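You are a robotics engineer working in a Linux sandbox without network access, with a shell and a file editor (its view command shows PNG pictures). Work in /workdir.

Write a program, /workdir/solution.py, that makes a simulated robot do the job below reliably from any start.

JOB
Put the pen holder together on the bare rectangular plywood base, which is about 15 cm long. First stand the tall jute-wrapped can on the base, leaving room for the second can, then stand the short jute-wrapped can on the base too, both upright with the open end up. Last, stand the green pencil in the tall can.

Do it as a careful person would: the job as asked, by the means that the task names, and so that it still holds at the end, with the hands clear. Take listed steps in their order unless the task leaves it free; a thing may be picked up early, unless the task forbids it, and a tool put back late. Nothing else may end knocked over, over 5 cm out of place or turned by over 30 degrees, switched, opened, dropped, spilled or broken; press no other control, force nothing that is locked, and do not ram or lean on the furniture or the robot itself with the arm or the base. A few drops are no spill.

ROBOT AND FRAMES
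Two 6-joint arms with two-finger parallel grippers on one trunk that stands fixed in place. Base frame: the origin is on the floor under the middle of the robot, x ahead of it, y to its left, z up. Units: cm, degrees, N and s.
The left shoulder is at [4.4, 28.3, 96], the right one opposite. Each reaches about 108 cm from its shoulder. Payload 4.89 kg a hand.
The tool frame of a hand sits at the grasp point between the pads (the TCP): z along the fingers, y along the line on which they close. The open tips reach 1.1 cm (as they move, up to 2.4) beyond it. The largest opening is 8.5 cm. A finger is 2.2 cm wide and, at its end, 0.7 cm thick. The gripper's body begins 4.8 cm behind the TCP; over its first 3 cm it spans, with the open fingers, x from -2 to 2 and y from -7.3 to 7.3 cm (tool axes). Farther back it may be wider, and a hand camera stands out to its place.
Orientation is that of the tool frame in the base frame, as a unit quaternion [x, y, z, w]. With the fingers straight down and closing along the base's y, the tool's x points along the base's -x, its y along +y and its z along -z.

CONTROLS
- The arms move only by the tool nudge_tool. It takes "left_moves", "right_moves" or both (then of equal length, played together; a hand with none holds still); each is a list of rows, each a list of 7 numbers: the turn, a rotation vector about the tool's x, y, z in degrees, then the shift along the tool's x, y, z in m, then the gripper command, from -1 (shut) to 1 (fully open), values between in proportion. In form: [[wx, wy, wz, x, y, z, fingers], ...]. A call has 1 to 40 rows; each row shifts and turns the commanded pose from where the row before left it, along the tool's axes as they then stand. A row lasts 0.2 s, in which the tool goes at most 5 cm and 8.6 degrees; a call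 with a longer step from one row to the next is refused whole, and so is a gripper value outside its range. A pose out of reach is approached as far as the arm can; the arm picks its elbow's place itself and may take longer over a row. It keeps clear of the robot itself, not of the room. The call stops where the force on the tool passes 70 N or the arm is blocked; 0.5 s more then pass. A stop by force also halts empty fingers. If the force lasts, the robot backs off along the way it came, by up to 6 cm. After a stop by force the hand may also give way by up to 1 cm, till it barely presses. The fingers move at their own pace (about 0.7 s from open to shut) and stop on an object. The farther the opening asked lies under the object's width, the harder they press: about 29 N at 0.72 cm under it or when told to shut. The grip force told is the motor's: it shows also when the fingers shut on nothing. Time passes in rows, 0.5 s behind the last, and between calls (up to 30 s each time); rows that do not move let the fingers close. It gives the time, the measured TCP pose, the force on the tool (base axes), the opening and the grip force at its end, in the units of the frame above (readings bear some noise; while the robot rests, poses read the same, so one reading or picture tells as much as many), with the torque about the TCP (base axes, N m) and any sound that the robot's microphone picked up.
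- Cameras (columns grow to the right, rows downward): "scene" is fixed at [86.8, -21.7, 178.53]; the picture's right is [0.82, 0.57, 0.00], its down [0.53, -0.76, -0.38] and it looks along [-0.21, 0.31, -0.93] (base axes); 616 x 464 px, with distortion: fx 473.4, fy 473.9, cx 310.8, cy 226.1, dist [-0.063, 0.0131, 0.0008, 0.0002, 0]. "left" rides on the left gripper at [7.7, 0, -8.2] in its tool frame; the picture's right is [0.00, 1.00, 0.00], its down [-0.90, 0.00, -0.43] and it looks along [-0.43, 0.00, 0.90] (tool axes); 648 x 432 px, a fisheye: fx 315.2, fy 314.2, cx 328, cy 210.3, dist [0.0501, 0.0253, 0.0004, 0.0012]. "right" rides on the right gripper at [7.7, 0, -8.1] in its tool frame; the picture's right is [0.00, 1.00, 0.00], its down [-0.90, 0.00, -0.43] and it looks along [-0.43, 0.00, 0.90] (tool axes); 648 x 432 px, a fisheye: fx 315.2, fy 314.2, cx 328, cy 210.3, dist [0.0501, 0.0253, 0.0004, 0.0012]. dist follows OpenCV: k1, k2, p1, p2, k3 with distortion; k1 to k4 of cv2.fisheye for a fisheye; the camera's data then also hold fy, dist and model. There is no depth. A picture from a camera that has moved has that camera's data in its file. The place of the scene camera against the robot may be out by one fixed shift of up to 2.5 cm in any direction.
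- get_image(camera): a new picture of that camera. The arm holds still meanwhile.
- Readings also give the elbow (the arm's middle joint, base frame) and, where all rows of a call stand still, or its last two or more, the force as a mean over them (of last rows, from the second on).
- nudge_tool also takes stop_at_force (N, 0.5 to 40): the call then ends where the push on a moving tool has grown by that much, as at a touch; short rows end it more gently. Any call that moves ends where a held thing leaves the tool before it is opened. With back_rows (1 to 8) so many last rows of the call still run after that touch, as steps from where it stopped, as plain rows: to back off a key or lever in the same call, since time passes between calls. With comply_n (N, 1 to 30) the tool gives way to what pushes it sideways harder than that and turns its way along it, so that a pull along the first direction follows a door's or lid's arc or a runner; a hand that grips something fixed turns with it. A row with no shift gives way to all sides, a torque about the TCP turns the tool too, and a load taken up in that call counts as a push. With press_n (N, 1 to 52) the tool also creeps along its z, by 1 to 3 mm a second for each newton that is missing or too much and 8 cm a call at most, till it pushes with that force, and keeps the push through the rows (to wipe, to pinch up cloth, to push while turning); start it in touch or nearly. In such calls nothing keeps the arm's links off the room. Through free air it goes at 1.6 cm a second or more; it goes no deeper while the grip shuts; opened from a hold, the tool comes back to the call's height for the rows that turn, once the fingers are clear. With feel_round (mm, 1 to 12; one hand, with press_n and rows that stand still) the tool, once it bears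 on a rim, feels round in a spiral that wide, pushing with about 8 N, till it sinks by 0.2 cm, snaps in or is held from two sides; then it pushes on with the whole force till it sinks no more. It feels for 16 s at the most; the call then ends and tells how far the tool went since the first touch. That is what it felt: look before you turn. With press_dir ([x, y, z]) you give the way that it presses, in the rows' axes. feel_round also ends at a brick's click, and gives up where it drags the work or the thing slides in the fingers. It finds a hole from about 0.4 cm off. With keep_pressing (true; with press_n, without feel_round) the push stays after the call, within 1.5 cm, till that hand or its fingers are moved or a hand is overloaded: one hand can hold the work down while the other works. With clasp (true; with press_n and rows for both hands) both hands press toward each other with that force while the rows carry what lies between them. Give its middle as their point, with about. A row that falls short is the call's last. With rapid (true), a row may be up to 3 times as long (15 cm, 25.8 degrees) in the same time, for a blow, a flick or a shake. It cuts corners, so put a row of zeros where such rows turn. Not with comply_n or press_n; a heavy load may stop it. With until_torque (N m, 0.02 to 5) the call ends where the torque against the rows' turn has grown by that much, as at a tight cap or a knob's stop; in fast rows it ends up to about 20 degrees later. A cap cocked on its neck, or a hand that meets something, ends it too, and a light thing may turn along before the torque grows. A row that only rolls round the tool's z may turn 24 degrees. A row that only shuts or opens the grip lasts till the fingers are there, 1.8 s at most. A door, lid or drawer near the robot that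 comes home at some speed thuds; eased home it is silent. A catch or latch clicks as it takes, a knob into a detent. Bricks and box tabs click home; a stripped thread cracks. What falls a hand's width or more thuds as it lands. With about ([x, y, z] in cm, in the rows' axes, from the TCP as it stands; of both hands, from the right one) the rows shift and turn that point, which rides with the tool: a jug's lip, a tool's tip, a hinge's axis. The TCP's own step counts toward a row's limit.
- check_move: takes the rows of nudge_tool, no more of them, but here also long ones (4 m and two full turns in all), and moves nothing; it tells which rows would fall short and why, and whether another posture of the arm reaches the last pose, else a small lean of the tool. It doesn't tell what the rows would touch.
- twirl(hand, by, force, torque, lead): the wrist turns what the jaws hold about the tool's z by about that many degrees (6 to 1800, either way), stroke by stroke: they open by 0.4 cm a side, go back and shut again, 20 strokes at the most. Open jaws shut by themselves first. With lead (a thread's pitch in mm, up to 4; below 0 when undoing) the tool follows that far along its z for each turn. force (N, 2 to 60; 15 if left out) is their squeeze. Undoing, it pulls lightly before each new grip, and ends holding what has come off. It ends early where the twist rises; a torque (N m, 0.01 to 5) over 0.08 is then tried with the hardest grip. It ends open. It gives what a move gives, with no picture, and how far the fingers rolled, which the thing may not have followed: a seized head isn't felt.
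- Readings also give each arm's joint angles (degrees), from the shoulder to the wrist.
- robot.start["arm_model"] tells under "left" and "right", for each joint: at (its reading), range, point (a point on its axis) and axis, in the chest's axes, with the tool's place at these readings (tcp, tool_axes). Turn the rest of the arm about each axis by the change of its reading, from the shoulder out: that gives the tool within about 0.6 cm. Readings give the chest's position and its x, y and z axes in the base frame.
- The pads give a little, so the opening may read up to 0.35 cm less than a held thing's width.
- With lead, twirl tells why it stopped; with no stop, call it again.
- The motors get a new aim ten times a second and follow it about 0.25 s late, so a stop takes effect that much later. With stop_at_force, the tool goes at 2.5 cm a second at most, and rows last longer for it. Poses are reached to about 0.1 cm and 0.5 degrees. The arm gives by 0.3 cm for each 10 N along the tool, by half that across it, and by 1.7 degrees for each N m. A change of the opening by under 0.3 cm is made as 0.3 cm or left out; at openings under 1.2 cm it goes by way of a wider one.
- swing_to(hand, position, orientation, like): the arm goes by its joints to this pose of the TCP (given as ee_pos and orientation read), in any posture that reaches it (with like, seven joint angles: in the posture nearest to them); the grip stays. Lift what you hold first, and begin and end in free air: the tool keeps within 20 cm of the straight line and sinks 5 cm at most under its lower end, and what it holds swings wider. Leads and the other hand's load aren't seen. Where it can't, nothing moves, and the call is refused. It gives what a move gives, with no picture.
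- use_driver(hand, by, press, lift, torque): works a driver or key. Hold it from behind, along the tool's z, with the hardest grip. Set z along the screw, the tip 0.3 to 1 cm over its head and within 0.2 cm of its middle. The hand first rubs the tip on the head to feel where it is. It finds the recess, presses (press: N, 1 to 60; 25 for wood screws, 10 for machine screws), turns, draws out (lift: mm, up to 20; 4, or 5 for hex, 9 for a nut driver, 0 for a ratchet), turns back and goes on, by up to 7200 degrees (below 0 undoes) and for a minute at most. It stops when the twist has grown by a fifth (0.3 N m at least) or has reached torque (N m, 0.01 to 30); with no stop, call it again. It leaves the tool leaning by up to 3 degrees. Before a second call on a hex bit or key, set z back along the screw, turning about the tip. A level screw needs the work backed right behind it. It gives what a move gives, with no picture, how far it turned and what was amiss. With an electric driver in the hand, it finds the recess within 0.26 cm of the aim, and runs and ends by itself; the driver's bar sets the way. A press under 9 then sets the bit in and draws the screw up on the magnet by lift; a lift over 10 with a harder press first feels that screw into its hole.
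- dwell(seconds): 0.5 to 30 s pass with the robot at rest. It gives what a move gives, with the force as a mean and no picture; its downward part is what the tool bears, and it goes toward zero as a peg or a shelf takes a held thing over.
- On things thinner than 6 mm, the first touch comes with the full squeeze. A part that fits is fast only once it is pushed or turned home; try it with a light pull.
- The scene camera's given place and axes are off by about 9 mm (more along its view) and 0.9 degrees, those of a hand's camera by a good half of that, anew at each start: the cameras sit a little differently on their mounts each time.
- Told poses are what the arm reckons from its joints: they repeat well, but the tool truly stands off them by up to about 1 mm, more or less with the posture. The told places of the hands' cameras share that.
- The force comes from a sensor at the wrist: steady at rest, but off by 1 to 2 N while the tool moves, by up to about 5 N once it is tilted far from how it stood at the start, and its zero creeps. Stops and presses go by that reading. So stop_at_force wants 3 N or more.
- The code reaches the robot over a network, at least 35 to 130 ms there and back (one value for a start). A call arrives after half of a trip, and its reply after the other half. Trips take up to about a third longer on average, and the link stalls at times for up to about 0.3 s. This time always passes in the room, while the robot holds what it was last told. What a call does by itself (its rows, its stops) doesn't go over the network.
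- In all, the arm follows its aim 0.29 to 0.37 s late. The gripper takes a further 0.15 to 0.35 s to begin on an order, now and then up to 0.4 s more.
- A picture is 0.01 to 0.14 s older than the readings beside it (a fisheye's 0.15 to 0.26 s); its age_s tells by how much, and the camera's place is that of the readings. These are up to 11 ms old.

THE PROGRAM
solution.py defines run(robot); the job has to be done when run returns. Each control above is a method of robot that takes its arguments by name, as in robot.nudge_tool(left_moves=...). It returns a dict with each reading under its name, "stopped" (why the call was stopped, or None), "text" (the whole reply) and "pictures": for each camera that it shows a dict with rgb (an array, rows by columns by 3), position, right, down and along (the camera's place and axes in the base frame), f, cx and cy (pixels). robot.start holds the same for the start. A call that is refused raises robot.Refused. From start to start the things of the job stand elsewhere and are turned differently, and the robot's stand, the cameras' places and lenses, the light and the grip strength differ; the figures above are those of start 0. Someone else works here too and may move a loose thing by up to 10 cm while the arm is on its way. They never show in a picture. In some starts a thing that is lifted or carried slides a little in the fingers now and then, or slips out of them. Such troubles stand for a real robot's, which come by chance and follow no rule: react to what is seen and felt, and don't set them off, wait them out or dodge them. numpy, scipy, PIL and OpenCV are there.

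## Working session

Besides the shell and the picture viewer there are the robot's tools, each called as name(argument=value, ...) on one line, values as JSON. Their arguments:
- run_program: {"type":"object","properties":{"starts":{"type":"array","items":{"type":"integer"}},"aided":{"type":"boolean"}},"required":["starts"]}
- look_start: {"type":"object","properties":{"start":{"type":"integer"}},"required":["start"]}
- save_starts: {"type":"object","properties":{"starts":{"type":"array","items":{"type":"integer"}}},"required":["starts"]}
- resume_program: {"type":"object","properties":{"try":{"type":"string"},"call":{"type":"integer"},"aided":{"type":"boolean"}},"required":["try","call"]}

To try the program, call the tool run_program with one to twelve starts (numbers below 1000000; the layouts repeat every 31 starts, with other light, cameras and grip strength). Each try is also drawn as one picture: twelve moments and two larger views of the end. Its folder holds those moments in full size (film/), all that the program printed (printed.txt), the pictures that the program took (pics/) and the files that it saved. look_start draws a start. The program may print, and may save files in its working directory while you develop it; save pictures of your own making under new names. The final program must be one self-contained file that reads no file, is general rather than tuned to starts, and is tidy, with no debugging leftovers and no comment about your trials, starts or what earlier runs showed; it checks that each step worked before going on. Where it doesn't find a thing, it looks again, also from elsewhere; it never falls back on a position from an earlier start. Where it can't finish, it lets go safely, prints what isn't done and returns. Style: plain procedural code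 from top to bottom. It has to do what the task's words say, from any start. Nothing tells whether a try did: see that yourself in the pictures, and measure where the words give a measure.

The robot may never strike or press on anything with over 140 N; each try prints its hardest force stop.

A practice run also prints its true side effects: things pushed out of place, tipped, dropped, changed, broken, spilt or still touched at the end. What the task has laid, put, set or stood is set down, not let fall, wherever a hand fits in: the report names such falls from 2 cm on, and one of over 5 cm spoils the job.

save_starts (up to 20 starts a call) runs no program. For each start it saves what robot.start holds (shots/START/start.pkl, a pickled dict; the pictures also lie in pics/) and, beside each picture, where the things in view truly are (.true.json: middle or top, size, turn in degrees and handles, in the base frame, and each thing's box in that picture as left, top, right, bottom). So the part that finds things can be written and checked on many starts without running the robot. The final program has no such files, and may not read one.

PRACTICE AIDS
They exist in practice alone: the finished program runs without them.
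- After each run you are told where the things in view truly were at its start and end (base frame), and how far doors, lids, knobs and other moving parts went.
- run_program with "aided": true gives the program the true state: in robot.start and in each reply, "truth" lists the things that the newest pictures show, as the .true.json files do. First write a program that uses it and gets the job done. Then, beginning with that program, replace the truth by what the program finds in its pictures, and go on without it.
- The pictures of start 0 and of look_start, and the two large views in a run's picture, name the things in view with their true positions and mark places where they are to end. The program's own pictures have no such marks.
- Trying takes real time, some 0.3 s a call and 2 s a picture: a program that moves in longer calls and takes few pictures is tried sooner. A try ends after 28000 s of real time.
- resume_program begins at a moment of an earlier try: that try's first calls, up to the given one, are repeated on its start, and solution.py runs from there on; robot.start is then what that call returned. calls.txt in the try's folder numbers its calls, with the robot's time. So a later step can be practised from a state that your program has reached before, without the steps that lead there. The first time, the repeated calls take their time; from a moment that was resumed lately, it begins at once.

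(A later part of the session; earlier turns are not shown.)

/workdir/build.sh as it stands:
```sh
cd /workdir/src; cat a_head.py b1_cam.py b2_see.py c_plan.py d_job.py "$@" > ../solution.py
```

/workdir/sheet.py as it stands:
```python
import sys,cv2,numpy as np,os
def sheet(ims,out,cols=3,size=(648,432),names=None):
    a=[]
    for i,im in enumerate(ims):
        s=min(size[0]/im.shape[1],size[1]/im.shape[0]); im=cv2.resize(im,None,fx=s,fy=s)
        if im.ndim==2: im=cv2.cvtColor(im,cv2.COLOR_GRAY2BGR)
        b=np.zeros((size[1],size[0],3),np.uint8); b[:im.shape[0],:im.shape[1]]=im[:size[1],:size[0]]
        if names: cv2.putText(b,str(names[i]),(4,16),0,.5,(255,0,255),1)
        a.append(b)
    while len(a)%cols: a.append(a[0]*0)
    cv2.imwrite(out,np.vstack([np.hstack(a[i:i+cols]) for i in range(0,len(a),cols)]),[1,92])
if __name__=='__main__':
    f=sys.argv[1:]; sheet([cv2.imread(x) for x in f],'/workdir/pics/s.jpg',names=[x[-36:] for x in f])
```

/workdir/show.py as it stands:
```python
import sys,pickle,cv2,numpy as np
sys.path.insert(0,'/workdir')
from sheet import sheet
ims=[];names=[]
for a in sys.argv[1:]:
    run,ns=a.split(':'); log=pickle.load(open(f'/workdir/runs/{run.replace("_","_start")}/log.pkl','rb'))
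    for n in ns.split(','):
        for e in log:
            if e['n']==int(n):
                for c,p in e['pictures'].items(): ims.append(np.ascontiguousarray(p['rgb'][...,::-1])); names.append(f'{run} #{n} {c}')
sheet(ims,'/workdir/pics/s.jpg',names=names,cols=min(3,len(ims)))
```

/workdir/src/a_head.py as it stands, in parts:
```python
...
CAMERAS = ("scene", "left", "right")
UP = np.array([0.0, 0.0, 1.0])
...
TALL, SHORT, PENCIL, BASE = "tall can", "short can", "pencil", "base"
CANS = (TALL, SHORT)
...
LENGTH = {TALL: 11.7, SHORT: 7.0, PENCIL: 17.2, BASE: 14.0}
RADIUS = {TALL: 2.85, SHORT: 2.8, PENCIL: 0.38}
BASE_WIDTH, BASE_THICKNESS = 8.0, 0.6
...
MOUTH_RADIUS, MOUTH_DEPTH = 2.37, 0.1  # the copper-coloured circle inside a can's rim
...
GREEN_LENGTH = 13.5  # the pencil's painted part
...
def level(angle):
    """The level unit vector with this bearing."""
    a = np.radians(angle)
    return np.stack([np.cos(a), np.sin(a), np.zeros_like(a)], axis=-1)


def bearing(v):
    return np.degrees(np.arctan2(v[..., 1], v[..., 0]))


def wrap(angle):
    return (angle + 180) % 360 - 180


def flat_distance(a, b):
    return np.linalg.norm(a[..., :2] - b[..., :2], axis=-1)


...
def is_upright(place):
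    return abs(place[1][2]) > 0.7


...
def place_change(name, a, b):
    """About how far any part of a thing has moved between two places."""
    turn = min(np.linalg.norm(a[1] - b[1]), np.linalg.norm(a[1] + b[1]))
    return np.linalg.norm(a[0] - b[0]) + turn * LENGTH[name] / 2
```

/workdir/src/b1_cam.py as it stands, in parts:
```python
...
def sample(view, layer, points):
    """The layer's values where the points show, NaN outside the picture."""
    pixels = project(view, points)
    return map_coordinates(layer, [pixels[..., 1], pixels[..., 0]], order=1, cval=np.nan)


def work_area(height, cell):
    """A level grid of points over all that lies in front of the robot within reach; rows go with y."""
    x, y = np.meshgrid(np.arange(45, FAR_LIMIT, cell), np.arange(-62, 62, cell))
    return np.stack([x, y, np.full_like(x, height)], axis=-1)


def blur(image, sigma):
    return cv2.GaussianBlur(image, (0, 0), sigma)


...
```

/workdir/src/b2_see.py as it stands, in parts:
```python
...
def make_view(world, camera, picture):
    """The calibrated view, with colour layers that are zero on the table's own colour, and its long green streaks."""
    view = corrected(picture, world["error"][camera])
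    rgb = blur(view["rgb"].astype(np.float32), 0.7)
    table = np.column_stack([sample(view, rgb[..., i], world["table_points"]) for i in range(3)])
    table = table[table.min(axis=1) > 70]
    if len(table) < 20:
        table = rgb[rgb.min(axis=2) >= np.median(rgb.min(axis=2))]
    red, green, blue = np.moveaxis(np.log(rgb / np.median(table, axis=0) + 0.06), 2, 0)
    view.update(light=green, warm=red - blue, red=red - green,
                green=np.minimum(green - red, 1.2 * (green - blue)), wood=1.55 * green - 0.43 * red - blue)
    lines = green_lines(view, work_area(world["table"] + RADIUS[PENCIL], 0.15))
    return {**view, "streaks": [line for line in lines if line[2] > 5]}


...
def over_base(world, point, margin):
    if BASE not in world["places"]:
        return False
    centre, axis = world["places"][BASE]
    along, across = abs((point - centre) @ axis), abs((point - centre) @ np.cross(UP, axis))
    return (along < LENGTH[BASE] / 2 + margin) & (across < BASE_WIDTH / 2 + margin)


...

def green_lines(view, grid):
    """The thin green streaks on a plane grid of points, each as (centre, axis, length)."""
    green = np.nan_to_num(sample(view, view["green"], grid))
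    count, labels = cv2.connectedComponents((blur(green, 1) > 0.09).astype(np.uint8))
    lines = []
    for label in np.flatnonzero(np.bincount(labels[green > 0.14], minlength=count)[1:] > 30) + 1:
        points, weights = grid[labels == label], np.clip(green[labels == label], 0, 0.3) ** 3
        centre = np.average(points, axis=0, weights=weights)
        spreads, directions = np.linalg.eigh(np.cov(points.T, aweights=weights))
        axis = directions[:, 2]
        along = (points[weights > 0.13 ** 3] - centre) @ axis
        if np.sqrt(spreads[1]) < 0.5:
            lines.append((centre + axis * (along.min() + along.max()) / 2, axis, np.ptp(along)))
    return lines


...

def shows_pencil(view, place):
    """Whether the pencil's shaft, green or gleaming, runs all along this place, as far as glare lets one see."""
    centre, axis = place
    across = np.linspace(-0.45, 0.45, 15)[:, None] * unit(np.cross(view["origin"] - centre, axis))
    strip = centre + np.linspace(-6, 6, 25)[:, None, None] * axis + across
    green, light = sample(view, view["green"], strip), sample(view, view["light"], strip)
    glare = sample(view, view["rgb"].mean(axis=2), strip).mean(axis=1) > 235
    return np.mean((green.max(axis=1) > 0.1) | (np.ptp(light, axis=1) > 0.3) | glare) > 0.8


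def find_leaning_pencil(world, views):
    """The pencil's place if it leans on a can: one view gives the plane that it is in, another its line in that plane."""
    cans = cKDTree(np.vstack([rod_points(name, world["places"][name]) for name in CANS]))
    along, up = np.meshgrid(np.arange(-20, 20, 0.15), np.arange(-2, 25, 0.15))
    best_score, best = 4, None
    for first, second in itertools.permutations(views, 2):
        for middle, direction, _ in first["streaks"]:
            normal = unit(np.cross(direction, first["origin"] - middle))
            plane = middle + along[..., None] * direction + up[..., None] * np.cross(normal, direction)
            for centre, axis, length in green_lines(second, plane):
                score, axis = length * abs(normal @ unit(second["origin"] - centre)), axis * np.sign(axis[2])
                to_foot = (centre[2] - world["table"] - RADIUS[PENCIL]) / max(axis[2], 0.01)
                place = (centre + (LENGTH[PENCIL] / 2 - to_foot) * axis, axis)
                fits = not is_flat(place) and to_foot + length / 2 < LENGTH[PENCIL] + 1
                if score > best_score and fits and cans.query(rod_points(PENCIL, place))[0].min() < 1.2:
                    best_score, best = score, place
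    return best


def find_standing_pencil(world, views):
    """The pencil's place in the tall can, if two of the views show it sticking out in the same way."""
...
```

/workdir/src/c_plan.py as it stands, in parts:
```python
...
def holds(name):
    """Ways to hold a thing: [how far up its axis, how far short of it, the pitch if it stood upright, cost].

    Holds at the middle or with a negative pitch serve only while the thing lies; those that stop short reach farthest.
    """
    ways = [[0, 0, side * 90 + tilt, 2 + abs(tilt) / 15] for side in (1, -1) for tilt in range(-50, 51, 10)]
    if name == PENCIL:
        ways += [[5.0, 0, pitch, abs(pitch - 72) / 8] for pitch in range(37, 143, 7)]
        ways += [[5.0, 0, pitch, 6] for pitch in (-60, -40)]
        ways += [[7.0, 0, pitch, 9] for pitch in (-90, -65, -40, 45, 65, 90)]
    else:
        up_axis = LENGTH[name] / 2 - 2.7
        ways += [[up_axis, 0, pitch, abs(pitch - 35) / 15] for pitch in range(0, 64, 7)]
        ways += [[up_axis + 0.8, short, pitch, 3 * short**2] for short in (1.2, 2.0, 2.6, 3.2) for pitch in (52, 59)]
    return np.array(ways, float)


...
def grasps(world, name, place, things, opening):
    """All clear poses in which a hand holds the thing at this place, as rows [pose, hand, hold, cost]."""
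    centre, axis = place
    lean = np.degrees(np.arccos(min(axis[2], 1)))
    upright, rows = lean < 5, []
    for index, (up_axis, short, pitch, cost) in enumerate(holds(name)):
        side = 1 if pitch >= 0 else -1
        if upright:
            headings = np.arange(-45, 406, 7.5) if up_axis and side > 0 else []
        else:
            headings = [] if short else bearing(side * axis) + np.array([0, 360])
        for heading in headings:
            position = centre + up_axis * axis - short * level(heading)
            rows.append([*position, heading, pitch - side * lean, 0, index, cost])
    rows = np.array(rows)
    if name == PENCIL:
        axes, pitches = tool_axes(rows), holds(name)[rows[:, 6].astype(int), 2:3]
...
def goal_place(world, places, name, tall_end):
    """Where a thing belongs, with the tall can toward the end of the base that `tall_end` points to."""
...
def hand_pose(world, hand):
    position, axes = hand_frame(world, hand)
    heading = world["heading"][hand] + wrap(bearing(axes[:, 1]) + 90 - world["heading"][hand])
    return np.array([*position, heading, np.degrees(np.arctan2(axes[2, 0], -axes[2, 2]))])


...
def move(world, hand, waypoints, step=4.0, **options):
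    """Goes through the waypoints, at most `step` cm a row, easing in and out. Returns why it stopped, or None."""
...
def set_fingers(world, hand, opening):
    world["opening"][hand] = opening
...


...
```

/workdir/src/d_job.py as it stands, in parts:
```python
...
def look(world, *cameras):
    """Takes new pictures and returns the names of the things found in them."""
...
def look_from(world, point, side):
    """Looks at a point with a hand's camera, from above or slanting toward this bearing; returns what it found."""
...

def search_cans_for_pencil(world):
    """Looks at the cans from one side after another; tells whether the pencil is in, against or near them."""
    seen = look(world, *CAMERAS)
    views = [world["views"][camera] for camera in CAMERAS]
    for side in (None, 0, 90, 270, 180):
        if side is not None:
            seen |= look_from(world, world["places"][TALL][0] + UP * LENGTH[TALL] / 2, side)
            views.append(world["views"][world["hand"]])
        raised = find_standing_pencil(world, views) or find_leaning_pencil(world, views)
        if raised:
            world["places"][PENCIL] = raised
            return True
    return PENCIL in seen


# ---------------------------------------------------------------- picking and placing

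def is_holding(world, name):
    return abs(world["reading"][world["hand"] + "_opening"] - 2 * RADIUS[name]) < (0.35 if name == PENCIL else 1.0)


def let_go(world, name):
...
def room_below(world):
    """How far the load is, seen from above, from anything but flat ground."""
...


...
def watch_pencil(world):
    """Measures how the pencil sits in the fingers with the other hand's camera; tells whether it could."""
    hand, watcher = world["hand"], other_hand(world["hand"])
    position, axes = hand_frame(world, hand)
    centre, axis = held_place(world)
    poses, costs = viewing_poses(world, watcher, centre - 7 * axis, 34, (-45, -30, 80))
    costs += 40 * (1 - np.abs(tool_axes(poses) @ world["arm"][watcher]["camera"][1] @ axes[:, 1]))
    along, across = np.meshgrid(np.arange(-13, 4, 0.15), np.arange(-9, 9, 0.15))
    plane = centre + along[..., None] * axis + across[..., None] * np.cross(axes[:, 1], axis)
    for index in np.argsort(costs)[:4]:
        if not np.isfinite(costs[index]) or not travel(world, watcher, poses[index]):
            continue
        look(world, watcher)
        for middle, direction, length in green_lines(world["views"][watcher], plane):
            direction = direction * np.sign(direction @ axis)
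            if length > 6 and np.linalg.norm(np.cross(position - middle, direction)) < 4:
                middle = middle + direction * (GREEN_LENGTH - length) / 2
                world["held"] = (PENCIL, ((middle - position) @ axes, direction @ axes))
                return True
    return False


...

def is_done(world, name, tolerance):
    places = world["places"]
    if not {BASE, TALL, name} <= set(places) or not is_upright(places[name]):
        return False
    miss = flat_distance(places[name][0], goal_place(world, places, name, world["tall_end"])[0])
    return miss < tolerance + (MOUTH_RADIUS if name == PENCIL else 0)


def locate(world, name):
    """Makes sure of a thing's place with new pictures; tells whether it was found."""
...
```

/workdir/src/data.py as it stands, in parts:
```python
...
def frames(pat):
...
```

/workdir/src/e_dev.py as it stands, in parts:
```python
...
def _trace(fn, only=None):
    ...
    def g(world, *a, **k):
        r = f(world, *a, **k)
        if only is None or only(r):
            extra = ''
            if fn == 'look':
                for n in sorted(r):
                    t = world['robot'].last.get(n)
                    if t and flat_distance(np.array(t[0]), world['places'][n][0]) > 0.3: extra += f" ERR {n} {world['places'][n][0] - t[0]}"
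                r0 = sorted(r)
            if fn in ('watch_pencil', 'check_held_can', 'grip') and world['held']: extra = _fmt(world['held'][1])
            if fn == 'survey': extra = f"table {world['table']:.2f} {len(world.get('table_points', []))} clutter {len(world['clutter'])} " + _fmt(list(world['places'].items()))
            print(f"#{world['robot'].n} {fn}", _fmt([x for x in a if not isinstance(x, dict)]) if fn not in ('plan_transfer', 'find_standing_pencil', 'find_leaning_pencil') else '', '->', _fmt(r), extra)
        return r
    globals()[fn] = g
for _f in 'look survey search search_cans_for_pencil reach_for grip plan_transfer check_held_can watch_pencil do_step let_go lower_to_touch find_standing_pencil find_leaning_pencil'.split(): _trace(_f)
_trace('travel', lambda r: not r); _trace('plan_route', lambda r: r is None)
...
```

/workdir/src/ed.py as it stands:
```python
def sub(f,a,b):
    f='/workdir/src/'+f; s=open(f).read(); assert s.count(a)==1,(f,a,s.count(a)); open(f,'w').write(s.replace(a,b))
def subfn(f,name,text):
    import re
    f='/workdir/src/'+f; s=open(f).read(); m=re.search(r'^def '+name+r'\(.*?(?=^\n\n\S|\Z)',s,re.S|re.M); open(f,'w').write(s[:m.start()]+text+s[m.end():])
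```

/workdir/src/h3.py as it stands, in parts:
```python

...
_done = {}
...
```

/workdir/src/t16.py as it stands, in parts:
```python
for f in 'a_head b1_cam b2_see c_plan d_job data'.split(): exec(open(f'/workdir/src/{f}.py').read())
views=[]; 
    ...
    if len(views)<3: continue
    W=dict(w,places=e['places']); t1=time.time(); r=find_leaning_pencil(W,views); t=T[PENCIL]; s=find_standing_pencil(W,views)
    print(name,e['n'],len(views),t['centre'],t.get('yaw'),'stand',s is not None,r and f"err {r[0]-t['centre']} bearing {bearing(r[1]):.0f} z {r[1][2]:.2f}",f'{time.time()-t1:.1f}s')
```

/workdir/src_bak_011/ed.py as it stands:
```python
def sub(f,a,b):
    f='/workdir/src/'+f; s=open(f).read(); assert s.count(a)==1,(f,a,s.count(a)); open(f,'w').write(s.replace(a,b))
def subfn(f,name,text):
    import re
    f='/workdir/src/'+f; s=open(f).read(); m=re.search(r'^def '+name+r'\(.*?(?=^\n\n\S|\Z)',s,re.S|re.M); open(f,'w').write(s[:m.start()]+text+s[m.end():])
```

View /workdir/pics/s.jpg

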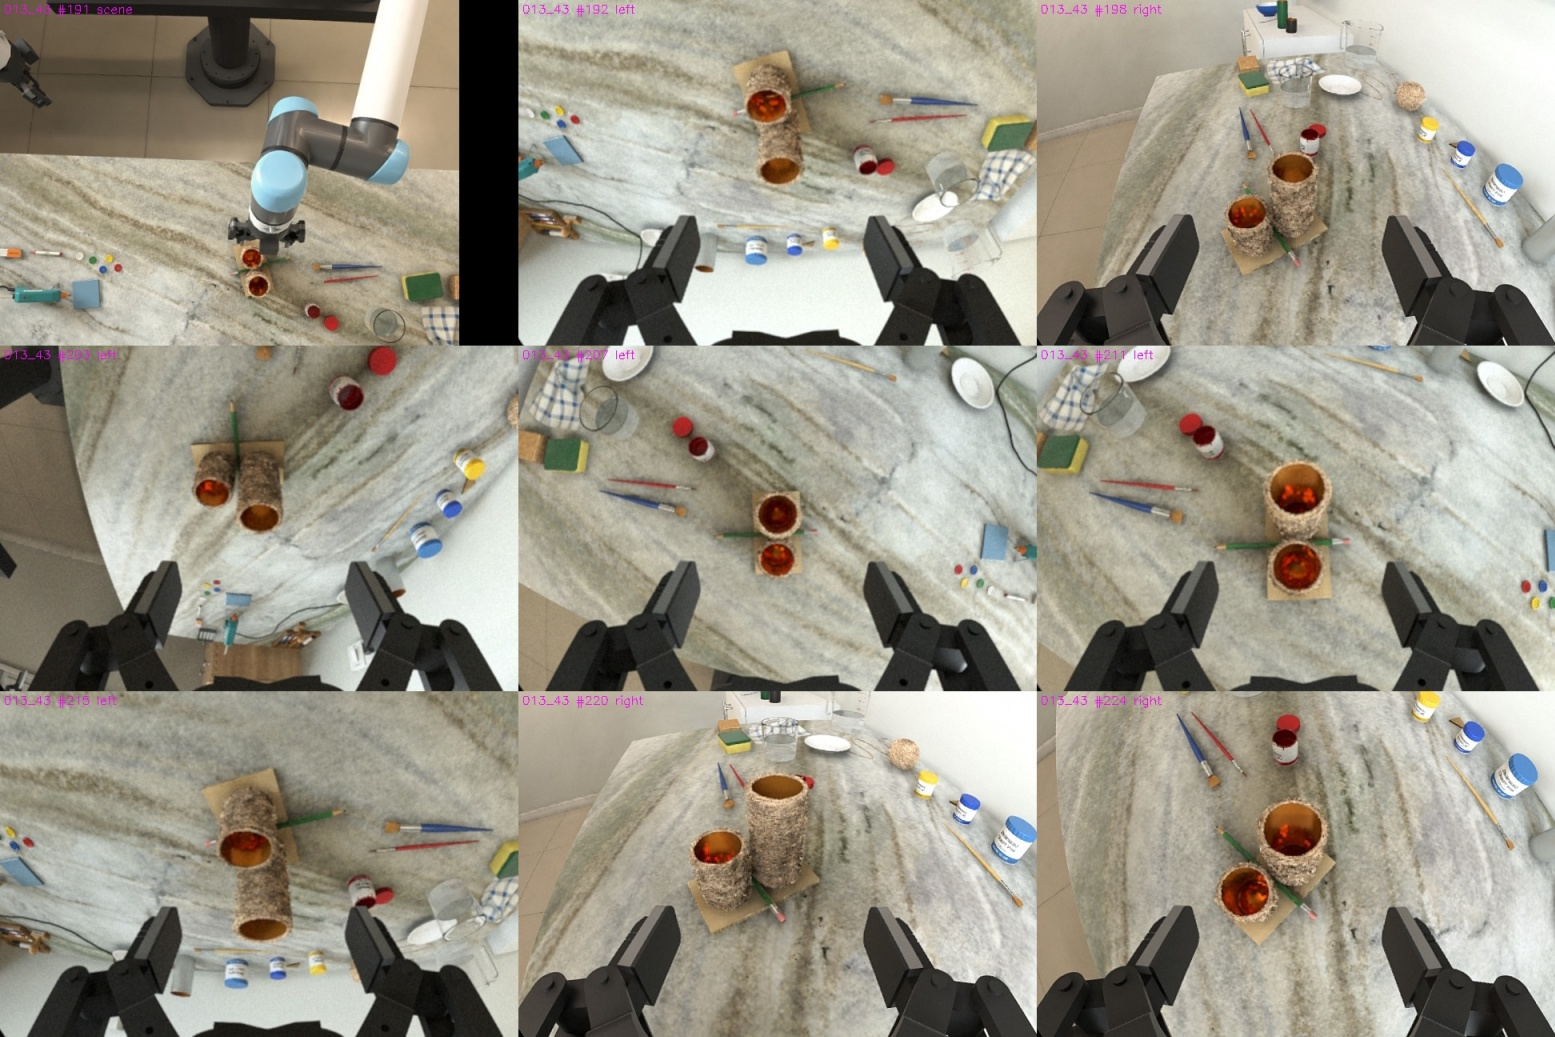

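```bash
cd /workdir/src && cat > /tmp/e3.py <<'EOF'
import sys; sys.path.insert(0,'/workdir/src')
from ed import *
sub('b2_see.py','''def green_lines(view, grid):
    """The thin green streaks on a plane grid of points, each as (centre, axis, length)."""
    green = np.nan_to_num(sample(view, view["green"], grid))
''','''def green_lines(views, grid):
    """The thin green streaks that the views together show on a plane grid of points, each as (centre, axis, length)."""
    green = np.max([np.nan_to_num(sample(view, view["green"], grid)) for view in views], axis=0)
''')
sub('b2_see.py','green_lines(view, work_area','green_lines([view], work_area')
sub('b2_see.py','green_lines(second, plane)','green_lines([second], plane)')
sub('d_job.py','green_lines(world["views"][watcher], plane)','green_lines([world["views"][watcher]], plane)')
sub('b2_see.py','''def shows_pencil(view, place):''','''def find_half_hidden_pencil(world, views):
    """The pencil's place on the base or the table, pieced together from views that each show only a part of it."""
    for ground in (BASE_THICKNESS, 0):
        for centre, axis, length in green_lines(views, work_area(world["table"] + ground + RADIUS[PENCIL], 0.15)):
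            if abs(length - GREEN_LENGTH) < 1.5 and (not ground or over_base(world, centre, 0)):
                return centre, axis
    return None


def shows_pencil(view, place):''')
subfn('d_job.py','search_cans_for_pencil','''def search_cans_for_pencil(world):
    """Looks at the cans from one side after another; tells whether the pencil is in, against or near them.

    Two views confirm a pencil that was lowered into the tall can. Any other is looked at from all sides.
    """
    places = world["places"]
    lowered = place_change(PENCIL, places[PENCIL], goal_place(world, places, PENCIL, world["tall_end"])) < 4
    seen = look(world, *CAMERAS)
    views = [world["views"][camera] for camera in CAMERAS]
    for side in (0, 90, 270, 180, None):
        place = lowered and find_standing_pencil(world, views)
        if place:
            break
        seen |= look_from(world, places[TALL][0] + UP * LENGTH[TALL] / 2, side)
        views.append(world["views"][world["hand"]])
    for find in (find_leaning_pencil, find_standing_pencil, find_half_hidden_pencil):
        place = place or find(world, views)
    if place:
        places[PENCIL] = place
    return bool(place) or PENCIL in seen
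''')
subfn('d_job.py','is_done','''def is_done(world, name, tolerance):
    places = world["places"]
    if not {BASE, TALL, name} <= set(places) or not is_upright(places[name]):
        return False
    centre, axis = places[name]
    if name == PENCIL:
        return np.linalg.norm(np.cross(places[TALL][0] - centre, axis)) < MOUTH_RADIUS
    return flat_distance(centre, goal_place(world, places, name, world["tall_end"])[0]) < tolerance
''')
sub('c_plan.py','''        ways += [[7.0, 0, pitch, 9] for pitch in (-90, -65, -40, 45, 65, 90)]
''','')
sub('c_plan.py','''    if name == PENCIL:
        ways += [[5.0, 0, pitch, abs''','''    if name == PENCIL:
        ways += [[-6.8, 0, pitch, cost + 4] for _, _, pitch, cost in ways]
        ways += [[5.0, 0, pitch, abs''')
sub('c_plan.py','if up_axis and side > 0 else []','if up_axis > 0 and side > 0 else []')
sub('c_plan.py','''    Holds at the middle or with a negative pitch serve only while the thing lies; those that stop short reach farthest.''','''    Only holds above the middle with no negative pitch can stand a thing up. Those that stop short reach farthest.''')
sub('e_dev.py',"find_standing_pencil find_leaning_pencil'","find_standing_pencil find_leaning_pencil find_half_hidden_pencil'")
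sub('e_dev.py',"'find_leaning_pencil')","'find_leaning_pencil', 'find_half_hidden_pencil')")
EOF
python /tmp/e3.py && sed -i "s/s=find_standing_pencil(W,views)$/s=find_standing_pencil(W,views); hh=find_half_hidden_pencil(W,views)/; s/,f'{time.time()-t1:.1f}s')/,'hid',hh and f\"{hh[0]-t['centre']} {bearing(hh[1]):.0f}\")/" t16.py && python t16.py '013_*,010_start42' | grep -E ' (6|7) \[' 
```

```text
010_start42 262 6 [101.7, -14.1, 79.0] 84.0 stand False None hid [ 0.09  0.32 -0.03] -96
010_start42 267 7 [101.7, -14.1, 79.0] 84.0 stand False None hid [ 0.09  0.32 -0.03] -96
013_start39 154 6 [89.4, 14.4, 78.4] -90.0 stand False None hid [ 0.01 -0.5  -0.05] 90
013_start39 158 7 [89.4, 14.4, 78.4] -90.0 stand False None hid [ 0.01 -0.5  -0.05] 90
013_start41 187 6 [94.3, -10.2, 78.9] 53.0 stand False None hid None
013_start41 192 7 [94.3, -10.2, 78.9] 53.0 stand False None hid None
013_start42 184 6 [96.1, -4.9, 78.4] 176.0 stand False None hid [-0.48 -0.04 -0.04] 176
013_start42 189 7 [96.1, -4.9, 78.4] 176.0 stand False None hid [-0.48 -0.05 -0.04] 176
013_start43 203 6 [92.1, 12.9, 78.9] 108.0 stand False None hid [ 0.03  0.76 -0.5 ] 107
013_start43 207 7 [92.1, 12.9, 78.9] 108.0 stand False None hid [ 0.02  0.76 -0.5 ] 107
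013_start69 176 6 [96.2, -3.1, 78.8] 156.0 stand False None hid [-0.28  0.27 -0.42] 155
013_start69 180 7 [96.2, -3.1, 78.8] 156.0 stand False None hid [-0.31  0.28 -0.42] 155
013_start69 241 6 [70.1, -4.4, 78.3] 132.0 stand False None hid [-0.45  0.51  0.08] 132
013_start69 245 7 [70.1, -4.4, 78.3] 132.0 stand False None hid [-0.45  0.51  0.08] 132
013_start69 283 6 [88.1, -4.4, 78.9] 111.0 stand False None hid None
013_start69 287 7 [88.1, -4.4, 78.9] 111.0 stand False None hid None
013_start70 166 6 [78.4, -6.7, 78.4] 130.0 stand False None hid [-0.29  0.33  0.01] 130
013_start70 170 7 [78.4, -6.7, 78.4] 130.0 stand False None hid [-0.29  0.33  0.01] 130
013_start71 175 6 [111.1, 19.1, 78.8] 162.0 stand False None hid [-0.22  0.13 -0.43] 162
013_start71 179 7 [111.1, 19.1, 78.8] 162.0 stand False None hid [-0.25  0.13 -0.43] 162
```

```bash
cd /workdir && grep -H "left the tool" runs/0{07,08,09,10,11,13}_*/trace.txt | sed 's/<[a-z_<]*//; s/; the commanded.*//' | cut -c1-140; cd src; cat > h4.py <<'EOF'

# tips a can over on the table / shoves the base
_done = {}
_chk = check_held_can
def check_held_can(world):
    name = world['held'][0]; h = world['hand']
    rg = np.random.default_rng(int(abs(world['robot'].start['left_ee_pos'][0]) * 100)); mode = rg.integers(3)
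    if not _done and name == CANS[mode // 2] and room_below(world) > 3:
        _done[name] = 1; print('The hook tips', name)
        move(world, h, [hand_pose(world, h) + [0, 0, 0, 0, -40 - 12 * (name == SHORT)]]); set_fingers(world, h, 8.0); set_fingers(world, h, 8.0)
    return _chk(world)
EOF
sh ../build.sh e_dev.py h3.py h4.py
```

```text
runs/007_start8/trace.txt:  #128 STOP move stopped in row 6 (left hand): the held thing left the tool
runs/013_start39/trace.txt:  #132 STOP move stopped in row 4 (left hand): the held thing left the tool
runs/013_start42/trace.txt:  #136 STOP move stopped in row 7 (right hand): the held thing left the tool
runs/013_start69/trace.txt:  #198 STOP move stopped in row 5 (right hand): the held thing left the tool
runs/013_start69/trace.txt:  #221 STOP move stopped in row 14 (right hand): the held thing left the tool
runs/013_start69/trace.txt:  #263 STOP move stopped in row 13 (right hand): the held thing left the tool
```

run_program(starts=[43,68,69,72,73,75], aided=true)

```text
start 43: the program ran to its end; ended at 140 s after 92 calls; force stops 0; side effects: holder tall tipped; picture: runs/014_start43/film.png
truly, at the start (base frame, cm): tall jute-wrapped can middle [71.5, 32.9, 83.8], turned -79.0 degrees; plywood base middle [92.7, 11.1, 78.3], turned -163.0 degrees; short jute-wrapped can middle [81.9, -27.4, 81.5], turned -24.0 degrees; pencil middle [74.4, 17.3, 78.4], turned 83.0 degrees
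truly, at the end (base frame, cm): tall jute-wrapped can middle [73.1, 33.9, 80.9], turned -58.0 degrees; plywood base middle [92.7, 11.1, 78.3], turned -163.0 degrees; short jute-wrapped can middle [81.9, -27.4, 81.5], turned -24.0 degrees; pencil middle [74.4, 17.3, 78.4], turned 83.0 degrees
truly, parts that move: glue gun trigger turns from 0 (shut) to 24 (open) degrees: -0 at the start, -0 to -0 on the way, -0 at the end; loaded hot glue stick slides from 0 (shut) to 46 (open) mm: 0 at the start, 0 to 0 on the way, 0 at the end
cpu 13.2

start 68: the program ran to its end; ended at 476 s after 374 calls; force stops 0; side effects: none; picture: runs/014_start68/film.png
truly, at the start (base frame, cm): tall jute-wrapped can middle [67.1, 20.7, 83.8], turned -169.0 degrees; plywood base middle [84.8, -1.8, 78.3], turned 128.0 degrees; short jute-wrapped can middle [91.1, -16.9, 81.5], turned 113.0 degrees; pencil middle [76.0, -16.1, 78.4], turned 174.0 degrees
truly, at the end (base frame, cm): tall jute-wrapped can middle [82.9, 1.0, 84.4], turned -169.0 degrees; plywood base middle [84.8, -1.8, 78.3], turned 128.0 degrees; short jute-wrapped can middle [86.8, -4.4, 82.1], turned 142.0 degrees; pencil middle [85.9, -1.1, 78.9], turned 32.0 degrees
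truly, parts that move: glue gun trigger turns from 0 (shut) to 24 (open) degrees: -0 at the start, -0 to -0 on the way, -0 at the end; loaded hot glue stick slides from 0 (shut) to 46 (open) mm: 0 at the start, 0 to 0 on the way, 0 at the end
cpu 31.8

start 69: the program ran to its end; ended at 195 s after 153 calls; force stops 0; side effects: holder short tipped; picture: runs/014_start69/film.png
truly, at the start (base frame, cm): tall jute-wrapped can middle [73.5, 29.6, 83.8], turned -3.0 degrees; plywood base middle [89.3, -7.8, 78.3], turned -146.0 degrees; short jute-wrapped can middle [90.3, -24.3, 81.5], turned 40.0 degrees; pencil middle [74.9, 16.6, 78.4], turned 132.0 degrees
truly, at the end (base frame, cm): tall jute-wrapped can middle [92.3, -6.0, 84.4], turned -3.0 degrees; plywood base middle [89.3, -7.8, 78.3], turned -146.0 degrees; short jute-wrapped can middle [91.4, -23.8, 80.8], turned 122.0 degrees; pencil middle [74.9, 16.6, 78.4], turned 132.0 degrees
truly, parts that move: glue gun trigger turns from 0 (shut) to 24 (open) degrees: -0 at the start, -0 to -0 on the way, -0 at the end; loaded hot glue stick slides from 0 (shut) to 46 (open) mm: 0 at the start, 0 to 0 on the way, 0 at the end
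cpu 16.9

start 72: the program ran to its end; ended at 475 s after 329 calls; force stops 0; side effects: none; picture: runs/014_start72/film.png
truly, at the start (base frame, cm): tall jute-wrapped can middle [88.1, 6.6, 83.8], turned -35.0 degrees; plywood base middle [94.8, -9.4, 78.3], turned 136.0 degrees; short jute-wrapped can middle [68.6, -15.0, 81.5], turned 2.0 degrees; pencil middle [71.7, 7.5, 78.4], turned 175.0 degrees
truly, at the end (base frame, cm): tall jute-wrapped can middle [97.1, -12.0, 84.4], turned -33.0 degrees; plywood base middle [94.8, -9.4, 78.3], turned 136.0 degrees; short jute-wrapped can middle [92.4, -7.2, 82.1], turned 9.0 degrees; pencil middle [98.5, -13.1, 88.1], turned 142.0 degrees
truly, parts that move: glue gun trigger turns from 0 (shut) to 24 (open) degrees: -0 at the start, -0 to -0 on the way, -0 at the end; loaded hot glue stick slides from 0 (shut) to 46 (open) mm: 0 at the start, 0 to 0 on the way, 0 at the end
cpu 27.7

start 73: the program ran to its end; ended at 377 s after 260 calls; force stops 0; side effects: none; picture: runs/014_start73/film.png
truly, at the start (base frame, cm): tall jute-wrapped can middle [96.1, 13.3, 83.8], turned 95.0 degrees; plywood base middle [101.8, -11.0, 78.3], turned -6.0 degrees; short jute-wrapped can middle [83.1, -13.5, 81.5], turned -31.0 degrees; pencil middle [72.6, -2.7, 78.4], turned 83.0 degrees
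truly, at the end (base frame, cm): tall jute-wrapped can middle [105.2, -11.2, 84.4], turned 79.0 degrees; plywood base middle [101.8, -11.0, 78.3], turned -6.0 degrees; short jute-wrapped can middle [98.6, -10.5, 82.1], turned -31.0 degrees; pencil middle [104.4, -12.7, 88.1], turned 59.0 degrees
truly, parts that move: glue gun trigger turns from 0 (shut) to 24 (open) degrees: -0 at the start, -0 to -0 on the way, -0 at the end; loaded hot glue stick slides from 0 (shut) to 46 (open) mm: 0 at the start, 0 to 0 on the way, 0 at the end
cpu 23.5

start 75: the program ran to its end; ended at 390 s after 319 calls; force stops 0; side effects: none; picture: runs/014_start75/film.png
truly, at the start (base frame, cm): tall jute-wrapped can middle [77.9, 30.5, 83.8], turned -141.0 degrees; plywood base middle [90.0, -7.8, 78.3], turned 100.0 degrees; short jute-wrapped can middle [90.5, -33.7, 81.5], turned 7.0 degrees; pencil middle [77.8, 16.0, 78.4], turned -100.0 degrees
truly, at the end (base frame, cm): tall jute-wrapped can middle [89.3, -4.4, 84.4], turned -141.0 degrees; plywood base middle [90.0, -7.8, 78.3], turned 100.0 degrees; short jute-wrapped can middle [90.5, -10.9, 82.1], turned 30.0 degrees; pencil middle [94.1, -1.3, 78.9], turned -17.0 degrees
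truly, parts that move: glue gun trigger turns from 0 (shut) to 24 (open) degrees: -0 at the start, -0 to -0 on the way, -0 at the end; loaded hot glue stick slides from 0 (shut) to 46 (open) mm: 0 at the start, 0 to 0 on the way, 0 at the end
cpu 28.6
```

```bash
cd /workdir && for s in 43 69 68 72 73 75; do echo == $s; grep -A300 'hook tips' runs/014_start$s/trace.txt | sed '/do_step (/q' | grep -E 'hook|set_fingers<check|search|transfer|reach_for|grip |STOP|None|do_step \(' | grep -v let_go | sed 's/<[a-z_<]*//' | head -14 | cut -c1-190; done; for s in 68 75; do echo == $s; grep -A300 'hook drops the pencil' runs/014_start$s/trace.txt | grep -vE 'find_.*None| look ' | sed 's/<[a-z_<]*//' | head -16 | cut -c1-190; done
```

```text
== 43
The hook tips tall can
  #41 t=69.2 set_fingers: TRUE tall can ([73.1, 33.9, 80.9], -58.0, 90) [77.1, 84.6] in left [ 2.25 -0.19  7.94] open 8.05
#91 search (tall can) -> False 
#91 do_step (tall can 0.45) -> False 
== 69
The hook tips short can
  #101 t=126.3 set_fingers: TRUE short can ([91.4, -23.8, 80.8], 122.0, 90) [77.4, 84.3] in right [2.43 0.47 3.03] open 8.0
#152 search (short can) -> False 
#152 do_step (short can 0.45) -> False 
== 68
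The hook tips short can
  #88 t=113.5 set_fingers: TRUE short can ([91.9, -15.4, 80.8], -177.0, 90) [76.9, 84.7] in right [2.28 1.05 2.95] open 8.04
#118 search (short can) -> True 
#118 plan_transfer  -> (23.82 [ 91.99 -15.48  80.84  95.18   0.     1.     5.     3.79] [ 73.81  10.    80.84 180.     0.     1.     5.     2.  ] ([73.81 10.   80.84] [-1.  0.  0.])) 
#131 reach_for (short can [ 91.99 -15.48  80.84  95.18   0.  ]) -> True 
#133 grip (short can [ 91.99 -15.48  80.84  95.18   0.  ]) -> True ([-0.02 -0.    0.03] [ 1. -0. -0.])
#198 search (short can) -> True 
#198 plan_transfer  -> (5.36 [ 73.25  10.28  80.84 181.74 -41.     1.    29.     1.46] [ 86.9   -4.39  82.94 105.    49.     1.    29.     3.17] None) 
#210 reach_for (short can [ 73.25  10.28  80.84 181.74 -41.  ]) -> True 
#212 grip (short can [ 73.25  10.28  80.84 181.74 -41.  ]) -> True ([-0.57 -0.    0.53] [ 0.76  0.   -0.66])
#274 do_step (short can 0.45) -> True 
== 72
The hook tips tall can
  #41 t=65.2 set_fingers: TRUE tall can ([85.2, 3.5, 83.8], -35.0, 0) [78.0, 89.7] in right [-4.85  0.28  4.41] open 8.07
#50 plan_transfer  -> (0.00 [85.1   3.54 86.99 45.   35.    1.   27.    0.  ] [ 97.06 -11.67  87.59  45.    35.     1.    27.     0.  ] None) 
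#62 reach_for (tall can [85.1   3.54 86.99 45.   35.  ]) -> True 
#64 grip (tall can [85.1   3.54 86.99 45.   35.  ]) -> True ([-1.78  0.    2.56] [ 0.57  0.   -0.82])
#95 do_step (tall can 0.45) -> True 
== 73
The hook tips tall can
  #41 t=62.6 set_fingers: TRUE tall can ([94.5, 11.9, 83.8], 95.0, 0) [78.0, 89.7] in right [-4.85 -0.07  2.55] open 8.05
#50 plan_transfer  -> (1.82 [94.41 11.77 86.93 45.   42.    1.   28.    0.75] [105.12 -11.22  87.53  30.    42.     1.    28.     1.05] None) 
#62 reach_for (tall can [94.41 11.77 86.93 45.   42.  ]) -> True 
#64 grip (tall can [94.41 11.77 86.93 45.   42.  ]) -> True ([-2.12 -0.    2.29] [ 0.67 -0.   -0.74])
#91 do_step (tall can 0.45) -> True 
== 75
The hook tips short can
  #114 t=148.0 set_fingers: TRUE short can ([85.5, -33.0, 80.8], -16.0, 90) [77.1, 84.5] in right [2.29 0.03 2.91] open 8.0
#143 search (short can) -> True 
#143 plan_transfer  -> (19.30 [ 85.78 -32.48  80.67  76.4  -27.     1.    31.     8.37] [ 90.63 -10.94  82.77  97.5   63.     1.    31.    10.87] None) 
#155 reach_for (short can [ 85.78 -32.48  80.67  76.4  -27.  ]) -> True 
#157 grip (short can [ 85.78 -32.48  80.67  76.4  -27.  ]) -> True ([-0.76  0.    0.39] [ 0.89 -0.   -0.46])
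#197 do_step (short can 0.45) -> True 
== 68
The hook drops the pencil 2
  #298 t=362.3 move: TRUE pencil ([79.8, -5.9, 101.1], 57.0, 75) [92.7, 109.5] in right [-4.02  0.12  4.58] open 0.68
  #299 t=363.8 move: TRUE pencil ([79.7, -5.9, 95.2], 55.0, 75) [86.8, 103.6] in right [-4.01  0.07  4.52] open 0.68
  #300 heard: thud
  #300 t=365.7 set_fingers: TRUE pencil ([85.9, -1.1, 78.9], 32.0, 51) [78.4, 79.5] in right [-11.62   2.11  20.81] open 3.0
#305 let_go (pencil) -> None 
#330 search_cans_for_pencil () -> False 
#373 search (pencil) -> False 
The pencil cannot be found.
#373 do_step (pencil 0) -> False 
Not in place: pencil
== 75
The hook drops the pencil 3
  #222 t=289.7 move: TRUE pencil ([84.3, 2.0, 101.7], -51.0, 83) [93.1, 110.3] in left [-4.01  0.12  4.63] open 0.64
  #223 t=291.2 move: TRUE pencil ([84.4, 2.0, 95.6], -52.0, 83) [87.0, 104.2] in left [-4.09  0.04  4.75] open 0.64
  #224 heard: thud
  #224 t=293.0 set_fingers: TRUE pencil ([94.1, -1.3, 78.9], -17.0, 11) [77.9, 79.9] in left [-13.44  -5.67  20.96] open 3.0
#229 let_go (pencil) -> None 
#255 find_half_hidden_pencil  -> ([94.71 -1.39 78.25] [-0.96  0.29 -0.  ]) 
#255 search_cans_for_pencil () -> True 
#255 plan_transfer  -> (inf None None None) 
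#259 search (pencil) -> True 
#262 plan_transfer  -> (inf None None None) 
#266 search (pencil) -> True 
#269 plan_transfer  -> (inf None None None) 
#273 search (pencil) -> True 
#276 plan_transfer  -> (inf None None None) 
#280 search (pencil) -> True 
```

```bash
cd /workdir && python - <<'EOF'
import re,os
a=[]
for s,key,k in ((43,'hook tips',(2,3,4,5,6)),(69,'hook tips',(2,3,4,5,6)),(68,'hook drops',(1,2,3,4,5))):
    t=open(f'/workdir/runs/014_start{s}/trace.txt').read().split(key)[1]
    n=re.findall(r'#(\d+) look ',t); a.append(f"014_{s}:"+','.join(n[i] for i in k))
os.system("sed 's/min(3,/min(5,/' show.py > /tmp/show5.py; python /tmp/show5.py "+' '.join(a))
import cv2;i=cv2.imread('pics/s.jpg');cv2.imwrite('pics/s.jpg',cv2.resize(i,None,fx=.6,fy=.6,interpolation=cv2.INTER_AREA))
EOF
```

```text
(no output)
```

View /workdir/pics/s.jpg

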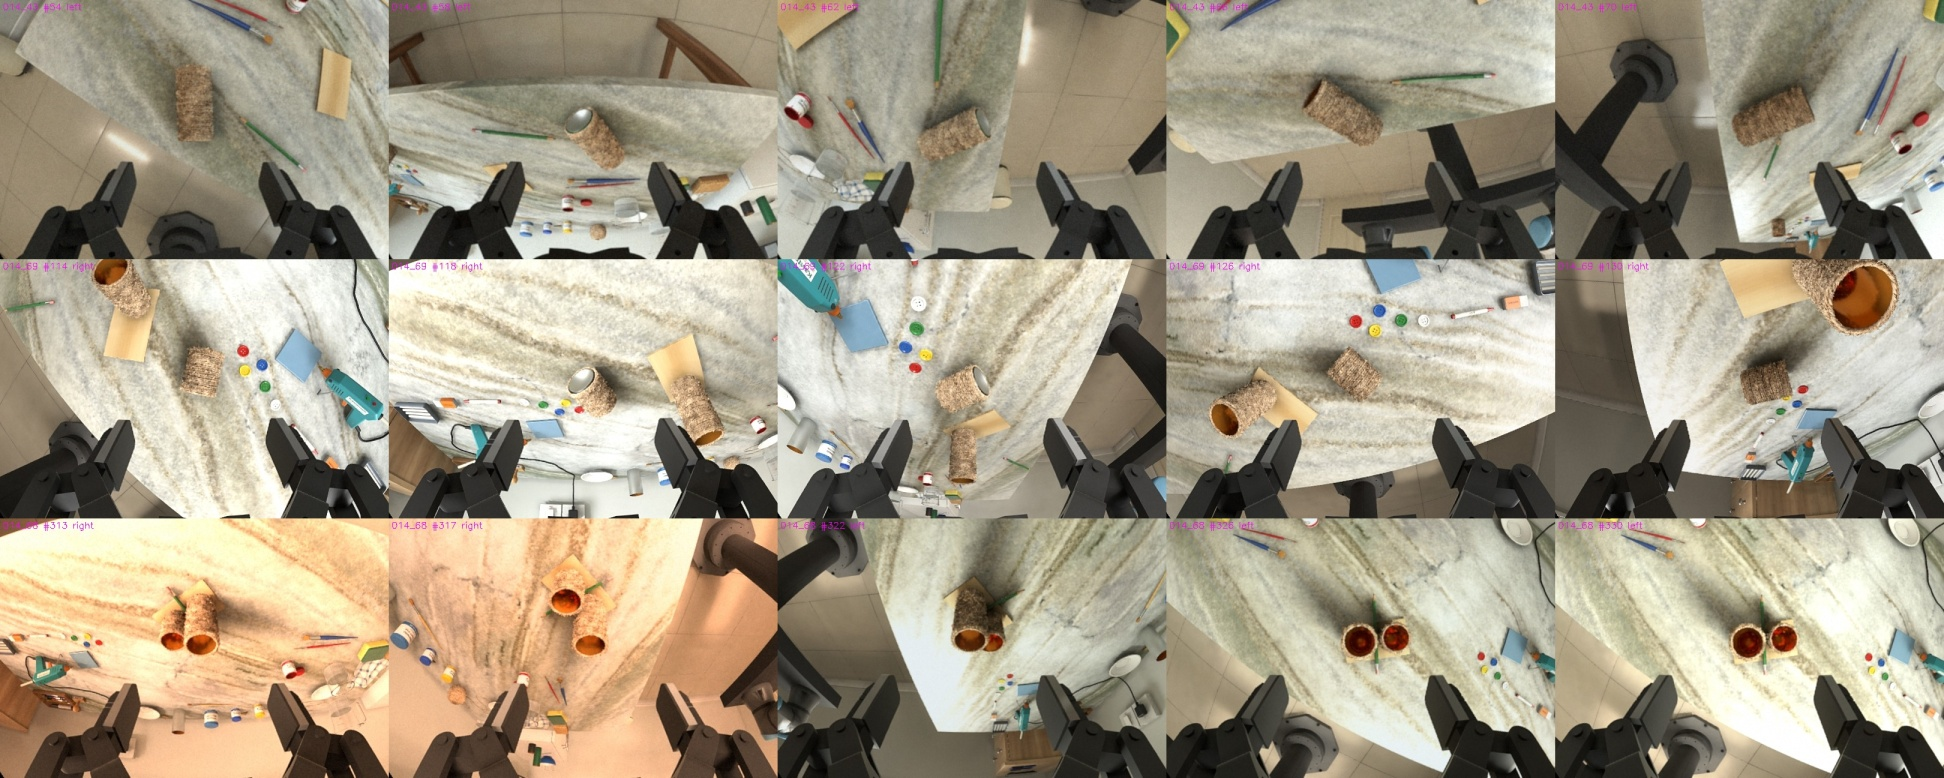

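```bash
cd /workdir/src && cat > /tmp/e4.py <<'EOF'
import sys; sys.path.insert(0,'/workdir/src')
from ed import *
sub('b2_see.py','''def green_lines(views, grid):
    """The thin green streaks that the views together show on a plane grid of points, each as (centre, axis, length)."""
    green = np.max([np.nan_to_num(sample(view, view["green"], grid)) for view in views], axis=0)
    count, labels = cv2.connectedComponents((blur(green, 1) > 0.09).astype(np.uint8))
''','''def green_lines(views, grid, bridge=1):
    """The thin green streaks that the views together show on a plane grid of points, each as (centre, axis, length).

    Pieces up to `bridge` cells apart count as one streak.
    """
    green = np.max([np.nan_to_num(sample(view, view["green"], grid)) for view in views], axis=0)
    mask = (blur(green, 1) > 0.09).astype(np.uint8)
    count, labels = cv2.connectedComponents(cv2.morphologyEx(mask, cv2.MORPH_DILATE, np.ones((bridge, bridge), np.uint8)))
    labels *= mask
''')
sub('b2_see.py','''        for centre, axis, length in green_lines(views, work_area(world["table"] + ground + RADIUS[PENCIL], 0.15)):''','''        grid = work_area(world["table"] + ground + RADIUS[PENCIL], 0.15)
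        for centre, axis, length in green_lines(views, grid, bridge=BR):''')
EOF
python /tmp/e4.py && cat > t17.py <<'EOF'
for f in 'a_head b1_cam b2_see c_plan d_job data'.split(): exec(open(f'/workdir/src/{f}.py').read())
def between(world, views):
    tall, short = world["places"][TALL][0], world["places"][SHORT][0]
    gap = np.append((tall + short)[:2] / 2, world["table"] + BASE_THICKNESS + RADIUS[PENCIL])
    axes, along = level(bearing(tall - short) + np.arange(60, 121, 1.5)), np.arange(-15, 15, 0.25)
    lines = gap + along[:, None] * axes[:, None]
    g=np.max([np.nan_to_num(sample(view, view["green"], lines)) for view in views], axis=0)
    best = np.clip(g,0,.3).sum(axis=1).argmax()
    shown = along[g[best]>0.13]
    if len(shown)>20: return gap + axes[best] * (shown.min() + shown.max()) / 2, axes[best],len(shown),np.ptp(shown)
sets=[]; 
for name,w,e,c,v,T in frames(sys.argv[1]):
    if 'search_cans' not in e['stack'] or T[PENCIL]['centre'][2]>80: continue
    if c=='scene':
        if 'look_from' in e['stack']: continue
        sets.append([name,dict(w,places=e['places']),T[PENCIL],[]])
    sets[-1][3].append(make_view(w,c,e['pictures'][c]))
ims=[]
for name,W,t,views in sets:
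    out=[]
    for BR in (1,20,36,0):
        hh=find_half_hidden_pencil(W,views) if BR else between(W,views); out.append(hh and f"{hh[0]-t['centre']} {wrap(2*(bearing(hh[1])-t['yaw']))/2:.0f} {hh[2:]}")
    print(name,t['centre'],out)
    grid=work_area(W['table']+.98,.15); g=np.max([np.nan_to_num(sample(v,v['green'],grid)) for v in views],axis=0)
    r,c=int((t['centre'][1]+62)/.15),int((t['centre'][0]-45)/.15); g=np.pad(g,120)[r:r+240,c:c+240]
    ims.append(cv2.cvtColor(np.clip(g*800,0,255).astype(np.uint8),cv2.COLOR_GRAY2BGR))
sheet(ims,'/workdir/pics/s.jpg',names=[s[0] for s in sets],cols=5)
EOF
python t17.py '013_*,014_*,010_start42'
```

```text
010_start42 [101.7, -14.1, 79.0] ['[ 0.09  0.32 -0.03] 0 ()', '[ 0.09  0.32 -0.03] 0 ()', '[ 0.09  0.32 -0.03] 0 ()', '[-0.07  0.29 -0.03] 0 (54, np.float64(13.25))']
013_start39 [89.4, 14.4, 78.4] ['[ 0.01 -0.5  -0.05] 0 ()', '[ 0.01 -0.5  -0.05] 0 ()', '[ 0.01 -0.5  -0.05] 0 ()', None]
013_start41 [94.3, -10.2, 78.9] [None, '[0.19 0.41 0.04] 0 ()', '[0.19 0.41 0.04] 0 ()', '[0.19 0.32 0.04] -2 (46, np.float64(13.5))']
013_start42 [96.1, -4.9, 78.4] ['[-0.48 -0.05 -0.04] -0 ()', '[-0.48 -0.05 -0.04] -0 ()', '[-0.48 -0.05 -0.04] -0 ()', None]
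013_start43 [92.1, 12.9, 78.9] ['[ 0.02  0.76 -0.5 ] -1 ()', '[-0.05  0.53  0.1 ] -1 ()', '[-0.05  0.53  0.1 ] -1 ()', '[-0.03  0.45  0.1 ] -2 (53, np.float64(13.5))']
013_start69 [96.2, -3.1, 78.8] ['[-0.31  0.28 -0.42] -1 ()', '[-0.31  0.28 -0.42] -1 ()', '[-0.31  0.28 -0.42] -1 ()', None]
013_start69 [70.1, -4.4, 78.3] ['[-0.45  0.51  0.08] 0 ()', '[-0.45  0.51  0.08] 0 ()', '[-0.45  0.51  0.08] 0 ()', None]
013_start69 [88.1, -4.4, 78.9] [None, '[-0.24  0.76 -0.52] -0 ()', '[-0.24  0.76 -0.52] -0 ()', '[-0.3   0.46  0.08] 0 (47, np.float64(13.25))']
013_start70 [78.4, -6.7, 78.4] ['[-0.29  0.33  0.01] 0 ()', '[-0.29  0.33  0.01] 0 ()', '[-0.29  0.33  0.01] 0 ()', None]
013_start71 [111.1, 19.1, 78.8] ['[-0.25  0.13 -0.43] 0 ()', '[-0.25  0.13 -0.43] 0 ()', '[-0.25  0.13 -0.43] 0 ()', None]
014_start68 [85.9, -1.1, 78.9] [None, None, None, '[0.47 0.19 0.12] 0 (46, np.float64(13.25))']
014_start75 [94.1, -1.3, 78.9] ['[ 0.61 -0.09 -0.65] 0 ()', '[ 0.61 -0.09 -0.65] 0 ()', '[ 0.61 -0.09 -0.65] 0 ()', None]
```

View /workdir/pics/s.jpg

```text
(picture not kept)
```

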